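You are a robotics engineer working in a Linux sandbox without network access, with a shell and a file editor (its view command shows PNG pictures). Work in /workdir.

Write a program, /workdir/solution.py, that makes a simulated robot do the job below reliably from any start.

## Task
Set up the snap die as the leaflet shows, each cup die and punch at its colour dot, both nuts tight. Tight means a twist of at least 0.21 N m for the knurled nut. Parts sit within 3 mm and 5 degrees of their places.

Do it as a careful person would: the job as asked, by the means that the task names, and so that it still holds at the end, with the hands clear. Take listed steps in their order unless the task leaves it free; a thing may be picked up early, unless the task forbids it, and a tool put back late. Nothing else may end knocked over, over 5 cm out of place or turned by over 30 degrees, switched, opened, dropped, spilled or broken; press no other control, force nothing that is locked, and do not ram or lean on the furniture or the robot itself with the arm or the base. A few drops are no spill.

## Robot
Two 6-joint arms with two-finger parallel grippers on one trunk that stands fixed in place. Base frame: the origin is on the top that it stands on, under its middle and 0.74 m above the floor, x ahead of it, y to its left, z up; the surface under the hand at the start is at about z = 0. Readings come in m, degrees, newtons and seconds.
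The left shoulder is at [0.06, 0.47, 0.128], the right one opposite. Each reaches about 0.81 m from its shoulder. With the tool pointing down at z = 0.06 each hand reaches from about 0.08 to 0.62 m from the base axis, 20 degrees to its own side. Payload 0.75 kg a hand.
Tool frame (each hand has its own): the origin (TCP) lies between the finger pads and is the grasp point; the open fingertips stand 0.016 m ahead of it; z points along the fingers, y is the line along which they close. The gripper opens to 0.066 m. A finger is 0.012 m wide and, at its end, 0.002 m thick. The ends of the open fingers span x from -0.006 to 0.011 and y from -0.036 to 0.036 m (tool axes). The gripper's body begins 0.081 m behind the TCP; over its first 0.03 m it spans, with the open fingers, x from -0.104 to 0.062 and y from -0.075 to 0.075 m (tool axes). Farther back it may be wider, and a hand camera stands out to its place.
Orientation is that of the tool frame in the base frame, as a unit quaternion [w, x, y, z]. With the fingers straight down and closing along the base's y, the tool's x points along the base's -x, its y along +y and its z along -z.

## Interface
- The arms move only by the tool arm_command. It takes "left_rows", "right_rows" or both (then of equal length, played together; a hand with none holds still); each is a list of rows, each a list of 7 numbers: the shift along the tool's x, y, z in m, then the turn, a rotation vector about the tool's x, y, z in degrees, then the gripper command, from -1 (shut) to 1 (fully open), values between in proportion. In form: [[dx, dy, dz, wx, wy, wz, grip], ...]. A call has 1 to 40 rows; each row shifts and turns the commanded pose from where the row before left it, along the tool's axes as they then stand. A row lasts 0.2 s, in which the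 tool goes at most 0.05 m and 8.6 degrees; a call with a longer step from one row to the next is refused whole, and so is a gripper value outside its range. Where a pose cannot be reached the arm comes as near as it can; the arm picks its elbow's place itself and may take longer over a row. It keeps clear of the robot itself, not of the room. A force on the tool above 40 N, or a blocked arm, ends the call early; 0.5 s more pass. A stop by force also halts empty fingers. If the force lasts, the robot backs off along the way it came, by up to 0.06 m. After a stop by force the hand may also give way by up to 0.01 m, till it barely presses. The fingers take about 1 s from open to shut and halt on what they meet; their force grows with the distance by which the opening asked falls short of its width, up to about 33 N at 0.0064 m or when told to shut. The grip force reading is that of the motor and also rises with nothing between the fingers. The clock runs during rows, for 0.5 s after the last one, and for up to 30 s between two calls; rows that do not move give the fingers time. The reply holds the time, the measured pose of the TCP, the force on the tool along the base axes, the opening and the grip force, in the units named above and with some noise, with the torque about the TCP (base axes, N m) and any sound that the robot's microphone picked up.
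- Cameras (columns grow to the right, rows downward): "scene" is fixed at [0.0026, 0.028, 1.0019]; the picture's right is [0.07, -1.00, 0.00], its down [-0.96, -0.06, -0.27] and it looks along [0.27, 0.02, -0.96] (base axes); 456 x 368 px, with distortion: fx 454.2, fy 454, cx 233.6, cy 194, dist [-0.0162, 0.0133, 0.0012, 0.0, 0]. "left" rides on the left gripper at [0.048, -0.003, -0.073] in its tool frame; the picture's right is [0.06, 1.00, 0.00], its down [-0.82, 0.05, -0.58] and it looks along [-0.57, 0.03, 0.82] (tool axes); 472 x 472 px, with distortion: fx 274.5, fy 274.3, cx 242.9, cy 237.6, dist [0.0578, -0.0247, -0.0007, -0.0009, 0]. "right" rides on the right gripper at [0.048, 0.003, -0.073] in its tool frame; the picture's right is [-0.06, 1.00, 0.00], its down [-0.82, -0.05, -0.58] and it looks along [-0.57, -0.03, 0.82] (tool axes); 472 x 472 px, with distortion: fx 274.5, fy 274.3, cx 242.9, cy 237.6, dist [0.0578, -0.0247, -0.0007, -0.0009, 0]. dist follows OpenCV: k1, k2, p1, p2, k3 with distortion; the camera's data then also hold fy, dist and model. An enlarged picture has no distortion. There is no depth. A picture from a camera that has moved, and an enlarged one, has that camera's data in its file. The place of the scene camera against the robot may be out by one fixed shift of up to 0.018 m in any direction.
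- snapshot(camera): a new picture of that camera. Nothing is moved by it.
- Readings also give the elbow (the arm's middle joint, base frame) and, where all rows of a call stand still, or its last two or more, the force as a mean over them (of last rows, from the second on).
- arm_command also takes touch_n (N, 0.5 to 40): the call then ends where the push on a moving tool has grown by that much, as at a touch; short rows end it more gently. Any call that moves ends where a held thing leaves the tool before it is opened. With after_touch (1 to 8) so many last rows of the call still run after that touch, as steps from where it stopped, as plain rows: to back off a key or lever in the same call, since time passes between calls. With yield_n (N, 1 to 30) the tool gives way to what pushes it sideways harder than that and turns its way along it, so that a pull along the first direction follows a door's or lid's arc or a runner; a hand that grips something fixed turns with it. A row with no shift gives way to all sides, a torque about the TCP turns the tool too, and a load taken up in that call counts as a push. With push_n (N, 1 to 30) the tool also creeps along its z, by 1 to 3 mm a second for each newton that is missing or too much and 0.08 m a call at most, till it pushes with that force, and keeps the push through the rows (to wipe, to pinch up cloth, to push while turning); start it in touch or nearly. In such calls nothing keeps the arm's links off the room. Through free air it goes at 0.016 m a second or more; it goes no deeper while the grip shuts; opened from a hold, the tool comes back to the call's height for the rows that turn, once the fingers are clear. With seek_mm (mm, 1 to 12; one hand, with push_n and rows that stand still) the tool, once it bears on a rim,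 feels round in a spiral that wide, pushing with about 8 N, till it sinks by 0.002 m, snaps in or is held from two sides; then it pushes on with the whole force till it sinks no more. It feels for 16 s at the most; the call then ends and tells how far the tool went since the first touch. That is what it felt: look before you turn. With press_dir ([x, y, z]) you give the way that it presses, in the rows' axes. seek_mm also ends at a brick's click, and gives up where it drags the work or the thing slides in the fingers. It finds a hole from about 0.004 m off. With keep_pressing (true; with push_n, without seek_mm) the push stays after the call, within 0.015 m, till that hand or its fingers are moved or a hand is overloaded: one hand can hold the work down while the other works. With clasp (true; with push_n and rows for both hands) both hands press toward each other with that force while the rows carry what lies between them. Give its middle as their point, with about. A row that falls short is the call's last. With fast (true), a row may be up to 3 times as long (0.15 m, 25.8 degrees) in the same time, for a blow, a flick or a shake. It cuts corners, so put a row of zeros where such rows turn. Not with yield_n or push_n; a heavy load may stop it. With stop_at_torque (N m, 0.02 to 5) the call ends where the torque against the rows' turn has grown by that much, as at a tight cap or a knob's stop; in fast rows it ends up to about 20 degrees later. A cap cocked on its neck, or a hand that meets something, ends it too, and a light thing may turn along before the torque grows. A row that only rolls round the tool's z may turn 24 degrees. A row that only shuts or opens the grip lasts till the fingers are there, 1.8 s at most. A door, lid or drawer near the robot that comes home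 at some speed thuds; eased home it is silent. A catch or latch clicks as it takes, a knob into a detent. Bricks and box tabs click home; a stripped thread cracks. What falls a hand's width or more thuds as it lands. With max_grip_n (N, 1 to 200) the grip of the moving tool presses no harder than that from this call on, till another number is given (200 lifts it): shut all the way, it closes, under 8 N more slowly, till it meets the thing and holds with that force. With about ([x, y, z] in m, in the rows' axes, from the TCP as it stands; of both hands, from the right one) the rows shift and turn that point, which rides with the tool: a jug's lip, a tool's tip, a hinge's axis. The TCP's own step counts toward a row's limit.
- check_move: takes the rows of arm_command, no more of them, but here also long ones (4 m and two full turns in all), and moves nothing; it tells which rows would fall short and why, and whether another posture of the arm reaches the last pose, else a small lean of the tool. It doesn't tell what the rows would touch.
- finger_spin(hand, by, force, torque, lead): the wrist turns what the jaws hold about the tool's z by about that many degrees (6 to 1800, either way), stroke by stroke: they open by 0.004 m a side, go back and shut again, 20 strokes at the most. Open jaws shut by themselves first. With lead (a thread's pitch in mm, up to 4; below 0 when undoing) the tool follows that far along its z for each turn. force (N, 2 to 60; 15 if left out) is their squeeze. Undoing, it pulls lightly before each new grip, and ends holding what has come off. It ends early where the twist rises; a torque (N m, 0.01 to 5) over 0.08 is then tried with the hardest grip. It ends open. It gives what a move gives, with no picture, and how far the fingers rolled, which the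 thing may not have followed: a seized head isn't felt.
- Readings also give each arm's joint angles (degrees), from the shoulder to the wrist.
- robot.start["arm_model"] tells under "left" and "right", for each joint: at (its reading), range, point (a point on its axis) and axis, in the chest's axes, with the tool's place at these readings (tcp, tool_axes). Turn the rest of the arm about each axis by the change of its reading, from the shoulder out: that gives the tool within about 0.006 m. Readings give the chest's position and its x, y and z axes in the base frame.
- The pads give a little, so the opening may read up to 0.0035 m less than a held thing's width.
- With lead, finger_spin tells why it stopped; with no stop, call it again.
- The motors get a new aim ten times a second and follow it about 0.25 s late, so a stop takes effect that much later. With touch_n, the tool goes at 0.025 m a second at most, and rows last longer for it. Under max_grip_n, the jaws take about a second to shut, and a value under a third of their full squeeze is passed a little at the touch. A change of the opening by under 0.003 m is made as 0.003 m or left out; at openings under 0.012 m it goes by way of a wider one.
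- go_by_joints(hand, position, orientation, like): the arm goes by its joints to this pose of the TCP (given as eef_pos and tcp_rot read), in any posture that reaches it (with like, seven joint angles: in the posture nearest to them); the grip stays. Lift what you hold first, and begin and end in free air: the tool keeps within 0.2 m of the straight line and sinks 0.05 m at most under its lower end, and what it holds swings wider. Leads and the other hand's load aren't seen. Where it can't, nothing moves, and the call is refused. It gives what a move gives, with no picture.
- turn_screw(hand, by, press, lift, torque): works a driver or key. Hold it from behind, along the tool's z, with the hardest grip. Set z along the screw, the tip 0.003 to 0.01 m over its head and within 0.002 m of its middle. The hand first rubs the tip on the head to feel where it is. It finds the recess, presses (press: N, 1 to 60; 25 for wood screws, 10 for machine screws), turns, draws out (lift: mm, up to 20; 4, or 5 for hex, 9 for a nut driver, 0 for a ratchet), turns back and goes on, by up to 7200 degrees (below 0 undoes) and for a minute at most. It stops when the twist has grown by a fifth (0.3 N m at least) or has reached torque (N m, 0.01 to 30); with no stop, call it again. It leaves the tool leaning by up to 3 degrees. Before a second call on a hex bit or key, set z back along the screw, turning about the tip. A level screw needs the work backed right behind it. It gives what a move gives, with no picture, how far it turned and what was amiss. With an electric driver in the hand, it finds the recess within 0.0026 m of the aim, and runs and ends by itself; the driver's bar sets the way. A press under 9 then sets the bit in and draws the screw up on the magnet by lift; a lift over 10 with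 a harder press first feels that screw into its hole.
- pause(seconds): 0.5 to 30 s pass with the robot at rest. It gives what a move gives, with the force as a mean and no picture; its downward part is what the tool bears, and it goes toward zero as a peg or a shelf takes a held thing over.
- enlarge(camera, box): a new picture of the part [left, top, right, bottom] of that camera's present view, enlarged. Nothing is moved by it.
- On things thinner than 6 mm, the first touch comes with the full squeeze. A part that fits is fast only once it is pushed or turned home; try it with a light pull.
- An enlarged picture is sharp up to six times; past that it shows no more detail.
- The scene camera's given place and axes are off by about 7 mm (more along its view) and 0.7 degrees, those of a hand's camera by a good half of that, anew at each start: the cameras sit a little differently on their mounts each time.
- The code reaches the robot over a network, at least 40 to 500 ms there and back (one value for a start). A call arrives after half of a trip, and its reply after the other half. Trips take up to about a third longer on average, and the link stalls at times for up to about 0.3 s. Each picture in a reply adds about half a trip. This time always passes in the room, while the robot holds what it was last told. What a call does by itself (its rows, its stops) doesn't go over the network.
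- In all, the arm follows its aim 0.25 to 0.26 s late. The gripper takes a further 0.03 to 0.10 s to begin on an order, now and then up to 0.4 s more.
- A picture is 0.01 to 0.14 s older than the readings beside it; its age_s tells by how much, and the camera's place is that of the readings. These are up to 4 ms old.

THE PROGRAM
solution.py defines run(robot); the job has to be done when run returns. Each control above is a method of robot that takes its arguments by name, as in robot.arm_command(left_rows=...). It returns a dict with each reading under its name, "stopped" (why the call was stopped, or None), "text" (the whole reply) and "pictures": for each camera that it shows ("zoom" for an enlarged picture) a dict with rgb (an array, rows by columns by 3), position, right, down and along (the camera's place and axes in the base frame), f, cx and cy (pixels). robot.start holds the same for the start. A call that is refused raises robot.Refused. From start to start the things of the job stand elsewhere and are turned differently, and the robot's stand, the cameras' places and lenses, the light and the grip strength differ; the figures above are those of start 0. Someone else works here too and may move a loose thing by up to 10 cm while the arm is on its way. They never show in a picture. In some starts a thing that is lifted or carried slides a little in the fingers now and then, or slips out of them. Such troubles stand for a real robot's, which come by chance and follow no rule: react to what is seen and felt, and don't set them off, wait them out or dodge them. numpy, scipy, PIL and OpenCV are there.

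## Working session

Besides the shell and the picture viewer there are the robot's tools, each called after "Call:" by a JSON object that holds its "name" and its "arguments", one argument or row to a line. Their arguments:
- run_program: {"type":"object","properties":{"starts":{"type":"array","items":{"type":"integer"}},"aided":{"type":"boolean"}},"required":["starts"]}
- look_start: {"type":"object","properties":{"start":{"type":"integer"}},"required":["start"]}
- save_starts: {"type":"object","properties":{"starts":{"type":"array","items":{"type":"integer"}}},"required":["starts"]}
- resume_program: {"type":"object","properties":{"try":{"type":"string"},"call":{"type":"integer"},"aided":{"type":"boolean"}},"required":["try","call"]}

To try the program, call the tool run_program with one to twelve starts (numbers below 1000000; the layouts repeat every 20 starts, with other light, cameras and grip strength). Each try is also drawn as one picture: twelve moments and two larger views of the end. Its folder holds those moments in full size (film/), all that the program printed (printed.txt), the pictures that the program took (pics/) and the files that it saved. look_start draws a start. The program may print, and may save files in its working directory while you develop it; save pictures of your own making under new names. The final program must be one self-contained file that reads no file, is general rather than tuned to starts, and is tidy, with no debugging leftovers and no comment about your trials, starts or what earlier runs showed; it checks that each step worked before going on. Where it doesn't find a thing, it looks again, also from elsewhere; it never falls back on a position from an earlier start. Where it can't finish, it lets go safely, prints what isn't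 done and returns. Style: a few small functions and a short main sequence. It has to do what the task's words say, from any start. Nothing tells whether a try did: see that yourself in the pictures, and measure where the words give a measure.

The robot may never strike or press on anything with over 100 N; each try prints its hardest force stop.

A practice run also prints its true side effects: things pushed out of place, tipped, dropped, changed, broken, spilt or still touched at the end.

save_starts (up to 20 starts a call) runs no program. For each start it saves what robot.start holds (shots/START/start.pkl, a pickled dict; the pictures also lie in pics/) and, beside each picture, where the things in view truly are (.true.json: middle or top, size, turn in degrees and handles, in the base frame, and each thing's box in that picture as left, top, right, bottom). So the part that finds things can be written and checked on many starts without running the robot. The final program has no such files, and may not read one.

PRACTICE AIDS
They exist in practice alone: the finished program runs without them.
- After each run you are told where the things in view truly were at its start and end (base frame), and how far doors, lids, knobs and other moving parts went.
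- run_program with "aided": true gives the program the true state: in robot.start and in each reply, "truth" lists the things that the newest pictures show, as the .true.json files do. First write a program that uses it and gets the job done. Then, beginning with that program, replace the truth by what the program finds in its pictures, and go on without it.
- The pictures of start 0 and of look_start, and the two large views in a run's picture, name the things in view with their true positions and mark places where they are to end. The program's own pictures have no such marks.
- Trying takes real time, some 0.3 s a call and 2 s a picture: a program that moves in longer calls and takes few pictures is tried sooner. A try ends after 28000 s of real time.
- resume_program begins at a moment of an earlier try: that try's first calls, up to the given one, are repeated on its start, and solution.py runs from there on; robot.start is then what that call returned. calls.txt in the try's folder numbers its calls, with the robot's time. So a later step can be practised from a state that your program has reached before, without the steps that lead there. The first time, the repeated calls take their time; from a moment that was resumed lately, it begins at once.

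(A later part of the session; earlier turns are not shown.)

```bash
cd /workdir; cat src/a_shapes.py; cat src/d_find.py
```

```text
"""Sets up the snap die: cup dies, edge guide, springs, punch plate, punches and nuts.

Lengths are in mm and angles in degrees. The world frame lies on the table under the middle of
the bolster, x away from the robot, y to its left. A pose is a 4 x 4 matrix.
"""
import copy
import re
from collections import namedtuple
from contextlib import suppress
from itertools import accumulate, combinations, islice, permutations, product

import cv2
import numpy as np
from numpy.linalg import inv, norm
from scipy.fft import irfft2, next_fast_len, rfft2
from scipy.optimize import least_squares, linprog
from scipy.spatial.transform import Rotation


# ---------------------------------------------------------------- poses

def pose_of(axes, place):
    pose = np.eye(4)
    pose[:3, :3], pose[:3, 3] = axes, place
    return pose


def motion(amounts):
    """The pose for a shift and a rotation vector, six numbers in all."""
    return pose_of(cv2.Rodrigues(np.radians(np.array(amounts[3:], float)))[0], amounts[:3])


def amounts_of(pose):
    return np.r_[pose[:3, 3], Rotation.from_matrix(pose[:3, :3]).as_rotvec(degrees=True)]


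def shift(x=0, y=0, z=0):
    return pose_of(np.eye(3), (x, y, z))


def turn(x=0, y=0, z=0):
    return motion((0, 0, 0, x, y, z))


def apply(pose, points):
    return np.asarray(points, float) @ pose[:3, :3].T + pose[:3, 3]


def gap(pose, goal):
    """The shift and the turn, along the world's axes, that bring pose to goal."""
    return amounts_of(pose_of(goal[:3, :3] @ pose[:3, :3].T, goal[:3, 3] - pose[:3, 3]))


def moved(pose, amounts):
    return pose_of(motion(amounts)[:3, :3] @ pose[:3, :3], pose[:3, 3] + amounts[:3])


def between(start, end, stride, angle=8):
    """Poses on the straight way from start to end, at most stride and angle apart, without the start."""
    step = amounts_of(inv(start) @ end)
    count = int(max(norm(step[:3]) / stride, norm(step[3:]) / angle)) + 1
    return [start @ motion(step * (index + 1) / count) for index in range(count)]


def nearest_on(start, step, pose):
    """The pose on the line of this step from start that is as far along as pose is."""
    share = apply(inv(start), pose[:3, 3]) @ step[:3] / (step[:3] @ step[:3] + 1e-6)
    return start @ motion(np.r_[share * step[:3], np.clip(share, 0, 1) * step[3:]])


def ramp(values, zero, one):
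    return np.clip((values - zero) / (one - zero), 0, 1)


def slant(pose):
    """The angle between the pose's z and the vertical."""
    return np.degrees(np.arccos(np.clip(pose[2, 2], -1, 1)))


def hand_pose(place, heading, lean=0):
    """Fingers down, the camera looking along heading, the tips leaning that way by lean."""
    return shift(*place) @ turn(z=heading) @ turn(y=180 - lean)


# ---------------------------------------------------------------- shapes

class Solid:
    """An upright cylinder (one radius) or box (two half widths). A flat one is a hole or a mark."""

    def __init__(self, paint, size, bottom, top=None, x=0, y=0):
        top = bottom if top is None else top
        self.paint, self.round, self.flat = paint, np.isscalar(size), top == bottom
        self.middle = np.array([x, y, (bottom + top) / 2])
        self.half = np.r_[np.ones(2) * size, max((top - bottom) / 2, .05)]

    def outline(self, eye):
        """Points on the edges that could show from eye, and the edges' directions."""
        wide, long, high = self.half
        lines, pieces = [], []
        if self.round:
            angle = np.linspace(0, 2 * np.pi, int(8 + 2.4 * wide), endpoint=False)
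            ring = np.c_[np.cos(angle), np.sin(angle), 0 * angle]
            pieces = [(wide * ring + (0, 0, z), np.cross(ring, (0, 0, 1)))
                      for z in ([0] if self.flat else [high, -high])]
            x, y, _ = eye - self.middle
            spread = np.arccos(min(1, wide / max(np.hypot(x, y), 1e-6)))
            if spread > 0 and high > 1:
                lines = [(np.array([wide * np.cos(a), wide * np.sin(a), 0]), 2)
                         for a in np.arctan2(y, x) + np.array([spread, -spread])]
        else:
            lines = [(np.roll((0, a, b), axis) * self.half, axis)
                     for axis, a, b in product(range(3), (1, -1), (1, -1))]
        for middle, axis in lines:
            count = int(max(2, min(self.half[axis] * .7, 10 + self.half[axis] * .2)))
            along = np.tile(np.eye(3)[axis], (count, 1))
            steps = (np.arange(count)[:, None] + .5) / count * 2 - 1
            pieces.append((middle + along * steps * self.half[axis], along))
        return self.middle + np.vstack([p for p, _ in pieces]), np.vstack([d for _, d in pieces])

    def entry(self, eye, rays, margin=0):
        """How many ray lengths from eye each ray enters the solid; infinite where it misses."""
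        start, half, rays = eye - self.middle, self.half + margin, np.ascontiguousarray(rays.T)
        with np.errstate(divide="ignore", invalid="ignore"):
            one, two = (-half - start)[:, None] / rays, (half - start)[:, None] / rays
            near, far = np.minimum(one, two), np.maximum(one, two)
            if self.round:
                a, b = rays[0] ** 2 + rays[1] ** 2, start[:2] @ rays[:2]
                root = np.sqrt(b * b - a * (start[:2] @ start[:2] - half[0] ** 2))
                near[0], far[0] = (-b - root) / a, (-b + root) / a
            near, far = near.max(0), far.min(0)
            return np.where((near < far) & (near > 0), near, np.inf)

    def distance(self, points):
        offset = np.abs(points - self.middle)
        if self.round:
            offset[..., 0], offset[..., 1] = np.hypot(offset[..., 0], offset[..., 1]), 0
        offset -= self.half
        return norm(np.maximum(offset, 0), axis=-1) + np.minimum(offset.max(-1), 0)

    def corners(self):
        return self.middle + self.half * np.array(list(product((1, -1), repeat=3)))

    def shifted(self, place):
        x, y, z = self.middle + place
        high = 0 if self.flat else self.half[2]
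        return Solid(self.paint, self.half[0] if self.round else self.half[:2], z - high, z + high, x, y)


def holes(radius, heights, places, x=0):
    return [Solid("dark", radius, z, x=x, y=y) for z in heights for y in places]


BOARD_TOP, BOLSTER_TOP, PLATE_TOP, POST_TOP = 9, 31, 92, 106
DIE_X, DOT_X, PIN_X = -8, -29, 28
DIE_YS, POST_YS, PIN_YS = (34, 0, -34), (85, -85), (38, -38)
DOTS = np.array([(DOT_X, y, BOLSTER_TOP) for y in DIE_YS], float)

BOLSTER = ([Solid("grey", (40, 105), BOARD_TOP, BOLSTER_TOP)]
           + holes(6.3, [BOLSTER_TOP], DIE_YS, DIE_X)
           + [Solid("dot", 5, BOLSTER_TOP, x=DOT_X, y=y) for y in DIE_YS]
           + [Solid("steel", 3, BOLSTER_TOP, 42, PIN_X, y) for y in PIN_YS]
           + [Solid("steel", 6, BOLSTER_TOP, PLATE_TOP, DIE_X, y) for y in POST_YS]
           + [Solid("steel", 4, PLATE_TOP, POST_TOP - .5, DIE_X, y) for y in POST_YS])


BOARD = Solid("wood", (160, 390), 0, BOARD_TOP, x=30)
HOLDERS = ([Solid("wood", (15, 71), BOARD_TOP, 23, -30, 225), Solid("wood", (15, 75), BOARD_TOP, 49, 70, -260)]
           + [Solid("wood", (25, 4), BOARD_TOP, 17, 120, y) for y in (60, -60)]
           + [Solid("wood", 5, BOARD_TOP, 19, 70, y) for y in (220, 300)])
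SUPPORTS = [BOARD, BOLSTER[0], Solid("steel", (18, 102), 76, PLATE_TOP, DIE_X),
            Solid("wood", (15, 71), BOARD_TOP, 12, -30, 225), *HOLDERS[:4]]
SURROUNDINGS = [([Solid("leaflet", (100, 285), 0, 300, x=100)], shift(197) @ turn(y=28)),
                ([Solid("basket", (170, 130), 0, 100, 45, -538)], np.eye(4))]


def solids_of(kind, colour):
    """A part standing on the origin, a bar lying along y. The first solid is the one to grip."""
    return {
        "cup die": [Solid(colour, 9.8, 10.8, 23.3), Solid("steel", 6, .8, 10.8),
                    Solid("lid", 9.8, 23.4), Solid("lid", 9.1, 25)],
        "punch": [Solid(colour, 10.7, 39.9, 50), Solid("steel", 5.9, 2.3, 39.9), Solid("lid", 4.1, 50.1)],
        "spring": [Solid(colour, 10.1, .4, 44.6)] + holes(6.8, (.3, 44.7), [0]),
        "nut": [Solid(colour, 14.3, 5, 14), Solid(colour, 8, 0, 5)] + holes(4.1, (0, 14), [0]),
        "edge guide": [Solid(colour, (7, 52), 0, 14)] + holes(3.65, (0, 14), PIN_YS),
        "punch plate": [Solid("steel", (18, 102), 0, 16)] + holes(6.5, (0, 16), DIE_YS + POST_YS),
    }[kind]


def floor_under(points, solids=(BOARD,)):
    """The height of the table, or of the highest of the solids, under each point."""
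    return np.max([(solid.middle[2] + solid.half[2]) * (solid.distance(points * (1, 1, 0) + (0, 0, solid.middle[2])) < 0)
                   for solid in solids], 0)


def distances(things, points):
    """How far each point is from the nearest of the things, each a list of solids with its pose."""
    middle = points.reshape(-1, 3).mean(0)
    reach = norm(points - middle, axis=-1).max() + 40
    nearest = np.full(points.shape[:-1], 99.)
    for solids, pose in things:
        back = inv(pose)
        near = [solid for solid in solids if not solid.flat and solid.distance(apply(back, middle)) < reach]
        local = apply(back, points) if near else None
        for solid in near:
            np.minimum(nearest, solid.distance(local), out=nearest)
    return nearest


class Part:
    """A loose part of the kit; its pose is None while it isn't known."""

    # The height of the grip on it; that of its foot as it meets the seat, is safely on it, is lowered to and sits.
    # A part that is lowered to below its seat is pushed home before it is let go.
    LEVELS = {"cup die": (16.5, BOLSTER_TOP, 25.5, 10, 20), "edge guide": (7.5, 43, 37, 23, BOLSTER_TOP),
              "spring": (25, POST_TOP, 70, 31, BOLSTER_TOP), "punch plate": (8, POST_TOP, 82, 70, 76),
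              "punch": (42, PLATE_TOP, 72, 57, 53), "nut": (7.5, POST_TOP, 101.5, 96, PLATE_TOP)}

    def __init__(self, kind, colour):
        self.kind, self.colour, self.pose, self.last_place = kind, colour, None, np.zeros(3)
        self.source, self.bad_holds, self.doubts = None, [], 0
        self.name = f"{colour} {kind}" if kind in ("cup die", "punch") else kind
        self.grip_level, self.entry_level, self.caught_level, self.release_level, self.seat_level = self.LEVELS[kind]
        self.solids = solids_of(kind, colour)
        self.body = self.solids[0]
        self.width = 2 * self.body.half[0]
        self.points = np.vstack([solid.outline(solid.middle)[0][::2] for solid in self.solids if solid.paint != "dark"])
        self.points[self.points[:, 2] < 2.5, 2] = 0

    def middle(self, pose=None):
        return apply(self.pose if pose is None else pose, self.body.middle)

    def bottom(self, pose):
        return apply(pose, self.points)[:, 2].min()

    def attitudes(self):
        """The ways in which the part can come to rest; for a bar, the level ones."""
        if not self.body.round:
            return [turn(z=yaw) for yaw in range(0, 180, 6)]
        lying = {"cup die": [90], "punch": [83], "spring": [90], "nut": [38, 90]}[self.kind]
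        standing = [0] if self.kind == "spring" else [0, 180]
        return ([turn(y=tilt) for tilt in standing]
                + [turn(z=yaw) @ turn(y=tilt) for tilt in lying for yaw in range(0, 360, 20)])

    def lookalikes(self, pose):
        """The pose and what is easily taken for it: a lying part end for end, a nut or the guide rolled over."""
        middle = self.middle(pose)
        if self.body.round and 30 < slant(pose) < 150:
            return [pose, shift(*middle) @ turn(z=180) @ shift(*-middle) @ pose]
        return [pose] + [self.tilted(pose, y=roll) for roll in {"nut": [180], "edge guide": [90]}.get(self.kind, [])]

    def tilted(self, pose, x=0, y=0):
        return pose @ shift(*self.body.middle) @ turn(x, y) @ shift(*-self.body.middle)


# ---------------------------------------------------------------- finding parts

WORK_AREA = np.array([(-290, -425), (205, 470)])
Match = namedtuple("Match", "overlap shown pose")
Sighting = namedtuple("Sighting", "score share pose")


def glare(view, pixels):
    """How much each pixel of a window outshines the window's rim, as polished brass may."""
    green = sample(view.rgb, pixels)[..., 1]
    rim = np.percentile(np.r_[green[0], green[-1], green[:, 0], green[:, -1]], 90)
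    return ramp(green - max(float(rim), 185), 6, 18)


def match_paint(view, part, pose, slack):
    """Slides the part, level and by up to slack, to where its colours best cover the picture's.
    A lid counts only where it faces up: on its side it mirrors the table."""
    middle = part.middle(pose)
    depth = view.depths(middle)
    if not 30 < depth < 520 or abs(view.pixels(middle) - view.size / 2).max() > view.size[0] * .7:
        return Match(0, 0, pose)
    scale = view.focus[0] / depth
    corners = np.clip(view.pixels(apply(pose, part.body.corners())), -150, view.size + 150)
    low, high = corners.min(0) - 4 * scale, corners.max(0) + 4 * scale
    step = max(1, np.sqrt(np.prod(high - low)) / (36 if part.body.round else 70))
    depths, spare = view.cast(part.solids, pose, pixel_grid(low, high, step)), int(slack * scale / step + .5)
    front = depths <= depths.min(0, initial=1e6)
    painted, lid = (np.float32(front[[solid.paint == paint for solid in part.solids]].any(0)) * weight
                    for paint, weight in ((part.colour, 1), ("lid", .6 * (slant(pose) < 60))))
    around = cv2.dilate(painted, np.ones((3, 3)), iterations=int(2.5 * scale / step + 1))
    pixels = low + step * pixel_grid((-spare, -spare), np.add(painted.shape[::-1], spare), 1)
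    level = (middle[2] + part.body.half[2] - view.camera[2, 3]) / np.minimum(view.rays(pixels)[..., 2], -1e-3)
    valid = np.float32(sample(view.free_depth, pixels, cv2.INTER_NEAREST) > np.minimum(level, depth + 100) - 3)
    seen, steel = (view.paint_at(paint, pixels) * valid for paint in (part.colour, "lid"))
    if part.kind in ("nut", "edge guide"):
        seen = np.maximum(seen, .85 * glare(view, pixels) * valid)
    size = [next_fast_len(length, True) for length in valid.shape]
    pictures, shapes = rfft2(np.float32([seen, steel, valid]), size), rfft2([painted, lid, around], size).conj()
    sums = irfft2(pictures[[0, 1, 2, 2, 0]] * shapes[[0, 1, 0, 1, 2]], size)
    both, lids, shown, lids_shown, near = np.maximum(sums[:, :2 * spare + 1, :2 * spare + 1], 0)
    area = painted.sum() + lid.sum() + 1
    overlap = (both + np.minimum(lids, 4 * both)) / (.8 * (shown + lids_shown) + .2 * area + near - both)
    best = np.unravel_index(overlap.argmax(), overlap.shape)
    place = view.point_at(view.pixels(middle) + step * (np.array(best[::-1]) - spare), middle[2])
    return Match(float(overlap[best]), float(shown[best] / max(painted.sum(), 150 * (scale / step) ** 2)),
                 shift(*place - middle) @ pose)


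def patches(view, colour, around, radius):
    """The middle pixel of each patch of that colour within radius that could belong to a part."""
    _, _, boxes, pixels = cv2.connectedComponentsWithStats(np.uint8((view.paint(colour) > 127) & (view.free_depth > 0)))
    for box, pixel in zip(boxes[1:], pixels[1:]):
        place, nearer = view.point_at(pixel, 25), view.point_at(pixel, min(100, view.camera[2, 3] - 25))
        area = box[cv2.CC_STAT_AREA] * (view.depths(place) / view.focus[0]) ** 2
        if (30 < area < (220 if colour == "dark" else 4000) and norm(place - view.camera[:3, 3]) < 420
                and norm(view.point_at(pixel, BOLSTER_TOP) - DOTS, axis=1).min() > 6
                and norm(place[:2] - around[:2]) < radius and view.shows(nearer[None])[0]
                and (abs(place[:2] - WORK_AREA.mean(0)) < np.ptp(WORK_AREA, axis=0) / 2 + 30).all()):
            yield pixel


def resting_poses(view, part, attitude, pixel):
    """Where the part, turned like this and with its middle on the pixel's ray, could rest."""
    middle = part.middle(attitude)
    height = middle[2] - part.bottom(attitude)
    places, overhang = [view.point_at(pixel, height)], 2 if part.body.round else np.array([30, 60])
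    if (abs(places[0] - BOARD.middle)[:2] < BOARD.half[:2] - 10).all():
        places = []
    for solid in SUPPORTS:
        place = view.point_at(pixel, height + solid.middle[2] + solid.half[2])
        if (abs(place - solid.middle)[:2] < solid.half[:2] + overhang).all():
            places.append(place)
    return [shift(*place - middle) @ attitude for place in places or [view.point_at(pixel, height)]]


def rough_poses(view, part, pixels):
    """The poses of the part that best explain these patches of colour."""
    if part.kind == "punch plate":
        for a, b in combinations([view.point_at(pixel, 30) for pixel in pixels], 2):
            if abs(norm(a - b) - 34) < 5:
                lying = turn(z=np.degrees(np.arctan2(*(a - b)[1::-1])) - 90) @ shift(z=-16)
                yield from (match_paint(view, part, shift(*hole) @ lying, 3) for hole in (a, b))
        return
    for pixel in pixels:
        matches = sorted((match_paint(view, part, pose, 8 if part.body.round else 32) for attitude in part.attitudes()
                          for pose in resting_poses(view, part, attitude, pixel)), key=lambda match: -match.overlap)
        upright = [match for match in matches if slant(match.pose) < 1]
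        for match in upright[:2] + [match for match in matches if slant(match.pose) > 1][:2]:
            yield match_paint(view, part, match.pose, 5)


def best_tilt(view, part, pose):
    """Fits the part; it may lie the other way round, and a bar may be propped up or on its side."""
    frame = pose @ shift(*part.body.middle)
    if part.body.round:
        return max((fit_edges([view], part.solids, start, (4, 4, 2.5, 6, 6, 6), frame=frame)
                    for start in part.lookalikes(pose)), key=lambda fit: fit.merit)
    tilts = [(0, 0), (0, 20), (0, -20)] + [(9, 0), (-9, 0), (0, 90)] * (part.kind == "edge guide")
    starts = [part.tilted(pose, *tilt) for tilt in tilts]
    starts += [pose @ shift(y=y, z=z) for y in (-3, 3) for z in (-4, 4)]
    return max((fit_edges([view], part.solids, start, np.full(6, 5), (8, 6, 4, 3, 2, 2), frame)
                for start in starts), key=lambda fit: fit.merit)


def overlap_in(views, part, pose):
    """How well the views that show this place bear out that the part is there, from 0 to 1."""
    matches = [match_paint(view, part, pose, 3) for view in views]
    weights = [match.shown * ramp(norm(part.middle(pose) - view.camera[:3, 3]), 520, 150) ** 2
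               for match, view in zip(matches, views)]
    return np.dot(weights, [match.overlap for match in matches]) / (sum(weights) + .1)


def rate(views, part, fit):
    return Sighting(overlap_in(views, part, fit.pose) * (.5 + .8 * fit.share), fit.share, fit.pose)


def sightings(views, part, around=np.zeros(2), radius=600):
    """All the places within radius where the views show something like the part, the best first."""
    found = []
    for view in views:
        known = [view.pixels(part.middle(pose)) for score, _, pose in found if score > .7]
        fresh = [pixel for pixel in patches(view, part.colour, around, radius)
                 if all(norm(pixel - other) > 10 for other in known)]
        for match in rough_poses(view, part, fresh):
            place = part.middle(match.pose)
            if (match.overlap > .3 and (np.clip(place[:2], *WORK_AREA) == place[:2]).all()
                    and BOLSTER[0].distance(apply(match.pose, part.points)).min() > -6):
                found.append(rate(views, part, best_tilt(view, part, match.pose)))
    return sorted(found, key=lambda sighting: -sighting.score)


def track(view, part, slack):
    """The part, refitted near its last pose. Here its edges alone will do, for glare can bleach its colour."""
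    starts = [start for pose in part.lookalikes(part.pose) for start in (match_paint(view, part, pose, slack).pose, pose)]
    fits = [fit_edges([view], part.solids, start, (3, 3, 1.5, 2, 2, 2), frame=shift(*part.middle(start))) for start in starts]
    note("ways", *[np.array([fit.merit, 100 * fit.share, 100 * rate([view], part, fit).score]) for fit in fits], quiet=True)  #D
    fit = max(fits, key=lambda fit: fit.merit)
    return Sighting(max(rate([view], part, fit).score, (fit.share - .1) * (fit.merit > 15)), fit.share, fit.pose)


def cocked(view, part, mouth):
    """The part as it would best fit the view if it were stuck at a slant in the mouth of its hole."""
    starts = [mouth @ turn(z=yaw) @ turn(y=tilt) @ shift(z=-5) for tilt, yaw in product((15, 30), range(0, 360, 45))]
    fits = [fit_edges([view], part.solids, start, np.repeat((2, 6), 3), frame=shift(*part.middle(start))) for start in starts]
    return rate([view], part, max(fits, key=lambda fit: fit.merit))


def squared(pose):
    """The nearest attitude that has one of the pose's axes upright, and the angle to it."""
    up = pose[:3, abs(pose[2, :3]).argmax()] * np.sign(pose[2, abs(pose[2, :3]).argmax()])
    lean = Rotation.align_vectors((0, 0, 1), up)[0]
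    return pose_of(lean.as_matrix() @ pose[:3, :3], 0), np.degrees(lean.magnitude())


def laid_down(part, attitude, place):
    """How a bar in this square attitude comes to lie at the place: level, or tipped over an edge."""
    points = apply(attitude, part.body.half * np.mgrid[-1:1:5j, -1:1:41j, -1:1:5j].reshape(3, -1).T)
    face = points[points[:, 2] < points[:, 2].min() + .1]
    floor = floor_under(place + face, [BOARD, BOLSTER[0], *HOLDERS])
    height, *slopes = linprog((1, 0, 0), -np.c_[np.ones(len(face)), face[:, :2]], -floor, bounds=(None, None)).x
    tipped = turn(*np.degrees(np.arctan(slopes))[::-1] * (1, -1))
    return shift(*place[:2], height) @ tipped @ shift(z=-face[0, 2]) @ attitude @ shift(*-part.body.middle)


def settled(view, part, pose):
    """One view tells little of depth and tilt, so a part that could well rest on something is taken to do so."""
    middle, (attitude, lean) = part.middle(pose), squared(pose)
    if part.body.round:
        upright = lean < 10 and abs(attitude[2, 2]) > .5
        rests = resting_poses(view, part, attitude if upright else pose_of(pose[:3, :3], 0), view.pixels(middle))
        rests = [rest for rest in rests if part.bottom(rest) > floor_under(part.middle(rest)) - 1] or rests
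        tilt, leeway = (.2, 1) if upright else (2, .15)
    else:
        rests = [laid_down(part, attitude, middle + step) for step in ((0, 0, 0), (4, 0, 0), (-4, 0, 0), (0, 4, 0), (0, -4, 0))]
        tilt, leeway = .4, .2 if lean < 2 or part.kind == "edge guide" and middle[2] < BOLSTER_TOP else .03
    ways = [norm(part.middle(rest) - middle) for rest in rests]
    if min(ways) < (7 if part.body.round else 15):
        fit = max((fit_edges([view], part.solids, rest, (3, 3, .4, tilt, tilt, 3), (6, 4, 3, 2, 2), shift(*part.middle(rest)))
                   for way, rest in zip(ways, rests) if way < 15), key=lambda fit: fit.merit)
        if fit.share > fit_edges([view], part.solids, pose, np.full(6, .1), [2]).share - leeway:
            return fit.pose
    points = apply(pose, part.points)
    return shift(z=np.clip((floor_under(points) - points[:, 2]).max(), 0, 4)) @ pose
```

```bash
cd /workdir; cat src/e_arm.py src/f_plan.py
```

```text
# ---------------------------------------------------------------- the arm

FULL_OPENING, CRUISING_HEIGHT, FINGERTIPS = 66, 126, np.array([3.3, 0, 16])
ARM_FROM_TRUNK, HAND_FROM_TRUNK = 110, 42

# Friction keeps each joint behind its command by its play; the shoulder's play and sag grow with the reach.
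PLAY, SHOULDER_PLAY, SHOULDER_SAG = np.array([.13, .45, .45, .15, .28, .15]), .0017, -.003
LEAST_REVERSAL = np.array([.03, .08, .06, .08, .08, .1])
# For exact work each joint backs off by this much and creeps in again, always from the same side.
BACK_OFF = np.array([.35, .8, .6, -.5, -.7, .6])
# A joint that comes to rest off its goal has its command trimmed. What exceeds this is an error of the aim.
LARGEST_TRIM = np.array([.3, 1, .5, .4, .5, .5])


class Trouble(Exception):
    """A step has not worked out."""


def hand_points(opening):
    """Points on the fingers and the hand's body in the tool frame, and the room that each should keep."""
    points = []
    for z in (16, 10, 3, -5, -15, -27, -40, -55, -70):
        back = min(16 - z, 68)
        xs = np.linspace(min(-3, -1.5 - .34 * back), max(9, 8.1 + .22 * back), 3 if z > -20 else 5)
        points += product(xs, np.outer((1, -1), opening / 2 + np.array([.05 * back, 2.4 + .4 * back])).ravel(), [z])
    points += product(np.linspace(-25, 25, 6), np.linspace(-76, 76, 16), [-81])
    points += product((-25, 0, 25), np.linspace(-76, 76, 13), [-108])
    points += product((42, 53, 64), (-12, 0, 12), (-74, -96))
    points += product((-104, -82, -60), (-25, 0, 25), (-105, -150))
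    points += product((-40, 40), (-40, 0, 40), (-140, -180, -220))
    points = np.array(points)
    return points, np.clip((10 - points[:, 2]) * .08, 0, 7)


OPEN_HAND = hand_points(FULL_OPENING)[0]


def camera_pose(picture):
    axes = np.array([picture[name] for name in ("right", "down", "along")]).T
    return pose_of(Rotation.from_matrix(axes).as_matrix(), 1000 * np.array(picture["position"]))


class Arm:
    """One arm with its hand and camera. Poses given to it and by it are true ones, in the world frame;
    its readings and its aim, the pose last commanded, are in the base frame."""

    def __init__(self, robot, side):
        self.robot, self.side, self.sign = robot, side, 1 if side == "left" else -1
        self.shoulder = 1000 * np.add(robot.start["arm_model"][side]["point"][1], robot.start["chest position"])
        self.calibration = Calibration(self.shoulder)
        self.take_in(robot.start)
        self.ways, self.trim = np.zeros(6), np.zeros(6)
        self.aim = self.reading_at(self.angles + self.lead(self.angles) / 2)
        self.mount, self.white = inv(self.reading) @ camera_pose(robot.start["pictures"][side]), 1
        self.jaws, self.held, self.grasp, self.first_grasp = FULL_OPENING, None, None, None

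    def take_in(self, reply):
        axes = Rotation.from_quat(np.roll(reply[f"{self.side}_tcp_rot"], -1)).as_matrix()
        self.reading = pose_of(axes, 1000 * np.array(reply[f"{self.side}_eef_pos"]))
        self.angles = joints_for(self.shoulder, self.reading)
        self.opening, self.twist = 1000 * reply[f"{self.side}_grip_width"], reply[f"{self.side}_ft_torque"][2]
        self.reply = reply  #D

    def pose(self):
        return self.calibration.true_pose(self.reading)

    def angles_for(self, pose):
        return joints_for(self.shoulder, self.calibration.reading_for(pose))

    def reading_at(self, angles):
        return links_for(self.shoulder, angles)[-1]

    def strain(self, pose):
        """How awkward the pose is for this arm: 0 when easy, infinite when out of reach."""
        reading = self.calibration.rough_reading(pose)
        angles, wrist = joints_for(self.shoulder, reading), apply(reading, (0, 0, -HAND))
        from_trunk = min(norm(np.linspace(self.shoulder[:2], wrist[:2], 16), axis=1).min() - ARM_FROM_TRUNK,
                         norm(apply(reading, OPEN_HAND)[:, :2], axis=1).min() - HAND_FROM_TRUNK)
        spare = np.r_[np.minimum(angles - JOINT_LOW, JOINT_HIGH - angles), from_trunk]
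        return np.inf if spare.min() < 0 else (ramp(spare, np.array([20, 12, 35, 50, 12, 30, 30]), 0) ** 2).sum()

    def send(self, steps, **options):
        """Plays the steps and keeps track of the aim; tells whether they ran to their end."""
        grip = 2 * self.jaws / FULL_OPENING - 1
        for some in (steps[first:first + 40] for first in range(0, len(steps), 40)):
            rows = [[*map(float, np.r_[step[:3] / 1000, step[3:], grip])] for step in some]
            reply = self.robot.arm_command(**{f"{self.side}_rows": rows}, **options)
            self.take_in(reply)
            *starts, self.aim = accumulate(map(motion, some), np.matmul, initial=self.aim)
            if reply["stopped"] or "out of reach" in reply["text"]:
                touch = re.search(r"row (\d+).*row's line", str(reply["stopped"]))
                row = min(int(touch[1]), len(some)) - 1 if touch else None
                self.aim = self.reading if row is None else nearest_on(starts[row], some[row], self.reading)
                self.ways = np.zeros(6)
                return False
        return True

    def lead(self, angles):
        """How far each joint's command has to run ahead of it."""
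        shoulder = np.eye(6)[1] * norm((self.reading_at(angles)[:3, 3] - self.shoulder)[:2])
        return self.trim + SHOULDER_SAG * shoulder + self.ways * (PLAY + SHOULDER_PLAY * shoulder)

    def follow(self, *legs, **options):
        """Follows the legs, each a list of joint angles. Where a joint reverses, its command leaps the play."""
        last, furthest, commands = self.angles, self.angles, []
        for leg in legs:
            for index, angles in enumerate(leg):
                ways = np.where(abs(angles - furthest) > LEAST_REVERSAL, np.sign(angles - furthest), self.ways)
                furthest = np.where((angles - furthest) * ways > 0, angles, furthest)
                leap, self.ways = index == 0 and (ways != self.ways).any(), ways
                commands += [place + self.lead(place) for place in [last] * int(leap) + [angles]]
                last = angles
        aims = [self.aim]
        for command in commands:
            aims += between(aims[-1], self.reading_at(command), 48, 8.3)
        return self.send([amounts_of(inv(a) @ b) for a, b in zip(aims, aims[1:])], **options)

    def leg(self, start, end, stride=25):
        """The joint angles along the straight line between two sets of them."""
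        return [joints_for(self.shoulder, reading)
                for reading in between(self.reading_at(start), self.reading_at(end), stride, 7)]

    def line(self, goal, stride=25, **options):
        return self.follow(self.leg(self.angles, self.angles_for(goal), stride), **options)

    def sink(self, depth, force, stride=5):
        """Goes straight down till it touches. The shoulder never backs up, for its friction would feel like a touch."""
        leg = np.array(self.leg(self.angles, self.angles_for(shift(z=-depth) @ self.pose()), stride))
        leg[:, 1] = np.maximum.accumulate(np.maximum(leg[:, 1], self.angles[1] + 1.1 * LEAST_REVERSAL[1]))
        self.follow(leg, touch_n=force)

    def approach(self, goal, *legs, learning=.5):
        """Goes along the legs and creeps up to the goal, in free air; learns from where the joints come to rest."""
        end = self.angles_for(goal)
        creep = np.linspace(end - BACK_OFF, end, 7)
        if not self.follow(*legs, self.leg(legs[-1][-1] if legs else self.angles, creep[0]), creep[1:]):
            self.check_grip()
            raise Trouble("the arm was stopped on its way")
        trim = self.trim + learning * (end - self.angles) / max(1, abs(end - self.angles).max() / 2)
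        self.trim = np.clip(trim, -LARGEST_TRIM, LARGEST_TRIM)
        self.aim = self.reading_at(end + self.trim) @ inv(self.reading_at(end + trim)) @ self.aim

    def reach(self, goal, point=(0, 0, 0), within=.8, in_height=3):
        """Brings the tool, and above all this point of it, to the goal."""
        for learning in (.6, .5, .4, .3):
            error = gap(self.pose() @ shift(*point), goal @ shift(*point))
            note("  reach", error, self.trim, quiet=True)  #D
            if norm(error * (1, 1, within / in_height, .5, .5, .7)) < within:
                break
            self.approach(goal, learning=learning)

    def relax(self):
        """Puts each joint's command in the middle of its play, so that the arm presses on nothing and stays put."""
        self.ways = np.zeros(6)
        self.follow([self.angles])

    def lowest(self, pose):
        points = np.vstack([OPEN_HAND, apply(self.grasp, self.held.points)]) if self.held else OPEN_HAND
        return apply(pose, points)[:, 2].min()

    def raised(self, pose):
        """The pose moved straight up toward the cruising height, as far as the arm reaches."""
        for rise in np.arange(CRUISING_HEIGHT - self.lowest(pose), 0, -8):
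            if self.strain(shift(z=rise) @ pose) < np.inf:
                return shift(z=rise) @ pose
        return pose

    def travel(self, goal, jaws=None):
        """Rises, sets the jaws, goes over everything by the joints and comes down to the goal."""
        if jaws not in (None, self.jaws):
            if self.lowest(self.pose()) < CRUISING_HEIGHT - 10:
                self.line(self.raised(self.pose()), 35)
            self.jaws = jaws
        first, last = (self.angles_for(self.raised(pose)) for pose in (self.pose(), goal))
        over = np.linspace(first, last, 30)
        for angles in over:
            reading = self.reading_at(angles)
            missing = max(0, CRUISING_HEIGHT - self.lowest(self.calibration.true_pose(reading)))
            angles[1] -= np.degrees(missing / norm((reading[:3, 3] - self.shoulder)[:2]))
        poses = [self.reading_at(angles) for angles in over]
        legs = [amounts_of(inv(a) @ b) for a, b in zip(poses, poses[1:])]
        marks = np.cumsum([0] + [max(norm(leg[:3]) / (30 if self.held else 40), norm(leg[3:]) / 7.5, 1e-6) for leg in legs])
        stops = np.linspace(0, marks[-1], int(marks[-1]) + 2)[1:]
        self.approach(goal, self.leg(self.angles, over[0], 30),
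                      np.array([np.interp(stops, marks, column) for column in over.T]).T, learning=.8)

    def roll(self, angle, stride=23.9, **options):
        """Turns the wrist's last joint alone."""
        count, self.ways[5] = int(abs(angle) / stride) + 1, np.sign(angle)
        return self.send([np.r_[np.zeros(5), angle / count]] * count, **options)

    def set_jaws(self, opening):
        self.jaws = opening
        self.send([np.zeros(6)])

    def fits_jaws(self, part):
        return part.width - 5 < self.opening < part.width + 6

    def check_grip(self):
        if self.held and not self.fits_jaws(self.held):
            raise Trouble("it slipped out of the fingers")

    def picture(self):
        picture = self.robot.snapshot(camera=self.side)["pictures"][self.side]
        return dict(picture, reading=self.reading, opening=self.opening)

    def view_of(self, picture):
        tool = self.calibration.true_pose(picture["reading"])
        view = View(picture, tool @ self.mount, self.white)
        view.mask_fingers(tool, picture["opening"])
        return view


# ---------------------------------------------------------------- choosing grips

PICK_SPARE, RELEASE_SPARE, LEAST_SPARE, PUSH = 14, 10, 7, 35
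Hold = namedtuple("Hold", "cost tool pose jaws")
Move = namedtuple("Move", "cost arm pick place to_seat")


def grips_on(part):
    """Tool poses in the part's frame, each under a name; grips of one name sit alike in the hand."""
    pinch, pitches = shift(x=-3, z=-12), np.arange(-180, 180, 7.5)
    if part.body.round:
        sides = [(0, turn(z=spin)) for spin in range(0, 360, 10)]
    else:
        rolls = {"edge guide": (0, 90), "punch plate": (0, 15, -15)}[part.kind]
        sides = [((roll, spin), turn(y=roll) @ turn(z=spin)) for roll in rolls for spin in (90, -90)]
    return ([(name, pitch) for name, _ in sides for pitch in pitches],
            np.array([shift(z=part.grip_level) @ side @ turn(y=180 - pitch) @ pinch
                      for _, side in sides for pitch in pitches]))


def holds_at(arm, part, pose, things, rise, spares):
    """The best hold under each grip's name for this arm on the part at pose. The hand has to reach it and the
    rise above it, and to be clear of the things on its way down, with the jaws wider than the part by a spare."""
    names, grips = grips_on(part)
    facing, options, holds = arm.reading[:3, 1], [], {}
    for name, tool in zip(names, pose @ grips):
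        if tool[2, 2] < (-.62 if tool[2, 3] < 50 else -.35) and abs(tool[2, 1]) < .45:
            tool = shift(z=min(3, 5 * abs(tool[2, 0]))) @ tool
            cost = max(arm.strain(tool), arm.strain(shift(z=rise) @ tool))
            cost += 5 * (1 + tool[2, 2]) + 4 * tool[2, 1] ** 2 + 3 * max(0, tool[2, 0]) + .05 * (1 - tool[:3, 1] @ facing)
            cost += 1.5 * sum(norm(gap(tool, bad)) < 25 for bad in part.bad_holds)
            options += [(cost + 2 * rank, name, tool, spare) for rank, spare in enumerate(spares)]
    hands = {spare: hand_points(part.width + spare) for spare in spares}
    for cost, name, tool, spare in sorted(options, key=lambda option: option[0]):
        if cost < (holds[name].cost if name in holds else np.inf):
            points, room = hands[spare]
            cloud = apply(tool, points) + np.outer((0, 14, 30, 55, 85), (0, 0, 1))[:, None]
            if (cloud[0, :, 2] - room - floor_under(cloud[0])).min() > 0:
                clear = (distances(things, cloud) - room).min()
                cost += 3 * ramp(clear, 7, -3) ** 2 + 3 * (clear < 0)
                if clear > -3 and cost < (holds[name].cost if name in holds else np.inf):
                    holds[name] = Hold(cost, tool, pose, part.width + spare)
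    return holds


def best_holds(tables):
    """Joins tables of holds, keeping the best under each name."""
    return dict(sorted((entry for table in tables for entry in table.items()), key=lambda entry: -entry[1].cost))


def seat_holds(arm, part, seat, things):
    ways = [np.eye(4)] if part.body.round else [np.eye(4), turn(z=180)]
    if part.kind in ("spring", "edge guide"):
        ways += [part.tilted(way, y=180) for way in ways]
    rise = part.entry_level - part.seat_level + 15
    released = shift(z=5 if part.release_level > part.seat_level else 3) @ seat
    holds = best_holds(holds_at(arm, part, released @ way, things, rise, [RELEASE_SPARE]) for way in ways)

    def clumsiness(tool):
        """A hand that leans far, or an elbow that is nearly straight, can't be steered finely."""
        return 4 * ramp(180 - slant(tool), 25, 45) + 5 * ramp(arm.angles_for(shift(z=rise) @ tool)[2], 48, 40)

    return {(side, pitch): hold._replace(cost=hold.cost + clumsiness(hold.tool))
            for (side, pitch), hold in holds.items() if not (part.kind == "punch plate" and side[0])}


def resting_places(part, things):
    """Free places on the board to put the part down on, in each of the ways that could help."""
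    headings = [turn(z=yaw) for yaw in range(0, 360, 45)]
    if part.body.round:
        lying = [heading @ turn(y=83 if part.kind == "punch" else 90) for heading in headings]
        attitudes = [np.eye(4)] + (lying if slant(part.pose) > 45 else [])
    elif 45 < slant(part.pose) < 135:
        attitudes = [yaw @ way for yaw in headings for way in (turn(x=90), turn(x=-90), turn(y=90), turn(y=-90), np.eye(4))]
    else:
        upper = turn(y=180 * (slant(part.pose) > 90))
        attitudes = [yaw @ turn(y=roll) @ upper for yaw in headings
                     for roll in (0, 15, -15)[:3 if abs(part.pose[2, 0]) > .14 else 1]]
    for attitude, side in product(attitudes, (-120, 0, 120)):
        poses = [shift(x, y, BOARD_TOP - part.bottom(attitude)) @ shift(*-part.middle(attitude)[:2])
                 @ attitude for x in (-100, -80, -60, 75) for y in range(side - 45, side + 46, 15)]
        clear = distances(things, np.array([apply(pose, part.points) for pose in poses])).min(1)
        merit = np.minimum(clear, 38) - [abs(pose[1, 3] - side) * .1 + abs(pose[0, 3] + 85) * .03 for pose in poses]
        if clear[merit.argmax()] > 14:
            yield poses[merit.argmax()]


def cheapest(starts, ends, extra, to_seat):
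    """The cheapest move of one arm with one grip from a table of holds to another."""
    return min((Move(hold.cost + ends[arm][name].cost + extra, arm, hold, ends[arm][name], to_seat)
                for arm in starts for name, hold in starts[arm].items() if name in ends[arm]),
               key=lambda move: move.cost, default=Move(np.inf, None, None, None, False))


def plan(arms, part, seat, things):
    """The next move toward the seat: straight there, or by way of a place where the part can be taken anew."""
    def holds(pose, *spares):
        return {arm: holds_at(arm, part, pose, things, 35, (PICK_SPARE, *spares)) for arm in arms}

    here, seats = holds(part.pose, LEAST_SPARE), {arm: seat_holds(arm, part, seat, things) for arm in arms}
    moves = [cheapest(here, seats, 0, True)]
    if moves[0].cost > 2.5:
        stops = [holds(pose) for pose in resting_places(part, things)]
        onward = [cheapest(stop, seats, 0, True).cost for stop in stops]
        onward = [min([cost] + [cheapest(stop, other, 2.5 + rest, False).cost for other, rest in zip(stops, onward)])
                  for stop, cost in zip(stops, onward)]
        moves += [cheapest(here, stop, 2.5 + rest, False) for stop, rest in zip(stops, onward)]
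    return min(moves, key=lambda move: move.cost)


def ways_out(part, things):
    """Level shifts of the part; first those that give it more room and bring it to where the hands work well."""
    points = apply(part.pose, part.points)
    things = things + [([BOARD], np.eye(4))] * int(part.bottom(part.pose) < BOARD_TOP / 2)

    def merit(way):
        room = [distances(things, points + share * way).min() for share in (0, .3, .6, 1)]
        end = part.middle() + way
        return min(room[-1], 25) + 3 * min(0, min(room) - min(room[0], 4)) - .1 * norm((end[0] + 60, abs(end[1]) - 130))

    return sorted((apply(turn(z=heading), (PUSH, 0, 0)) for heading in range(0, 360, 15)), key=merit, reverse=True)


def push_from(arms, part, way, things):
    """An arm and the two poses between which its shut fingers can push the part that way, if there are any."""
    outline, (points, room), options = apply(part.pose, part.points), hand_points(0), []
    things, ahead = things + [([BOARD], np.eye(4))], way / norm(way)
    rear = outline[outline @ ahead < (outline @ ahead).min() + 9].mean(0)
    rear[2] = part.bottom(part.pose) + 5
    for arm, heading, lean, back, aside in product(arms, range(0, 360, 30), (0, 25), (16, 30), (0, 8, -8)):
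        start = hand_pose(rear - back * ahead + np.cross(ahead, (0, 0, aside)), heading, lean) @ shift(*-FINGERTIPS)
        path = [shift(*step) @ start for step in ((0, 0, 30), (0, 0, 0), way / 2, way + (back - 10) * ahead)]
        strain = max(map(arm.strain, path))
        if strain < np.inf:
            clouds = np.array([apply(pose, points) for pose in path])
            clear = min((distances(things, clouds) - room).min(), distances([(part.solids, part.pose)], clouds[:2]).min())
            cost = strain + lean / 25 + back / 30 + abs(aside) / 5 + 3 * ramp(clear, 5, 0)
            options += [(cost, arm, path[1], path[3])] * int(clear > 0)
    return min(options, key=lambda option: option[0])[1:] if options else None
```

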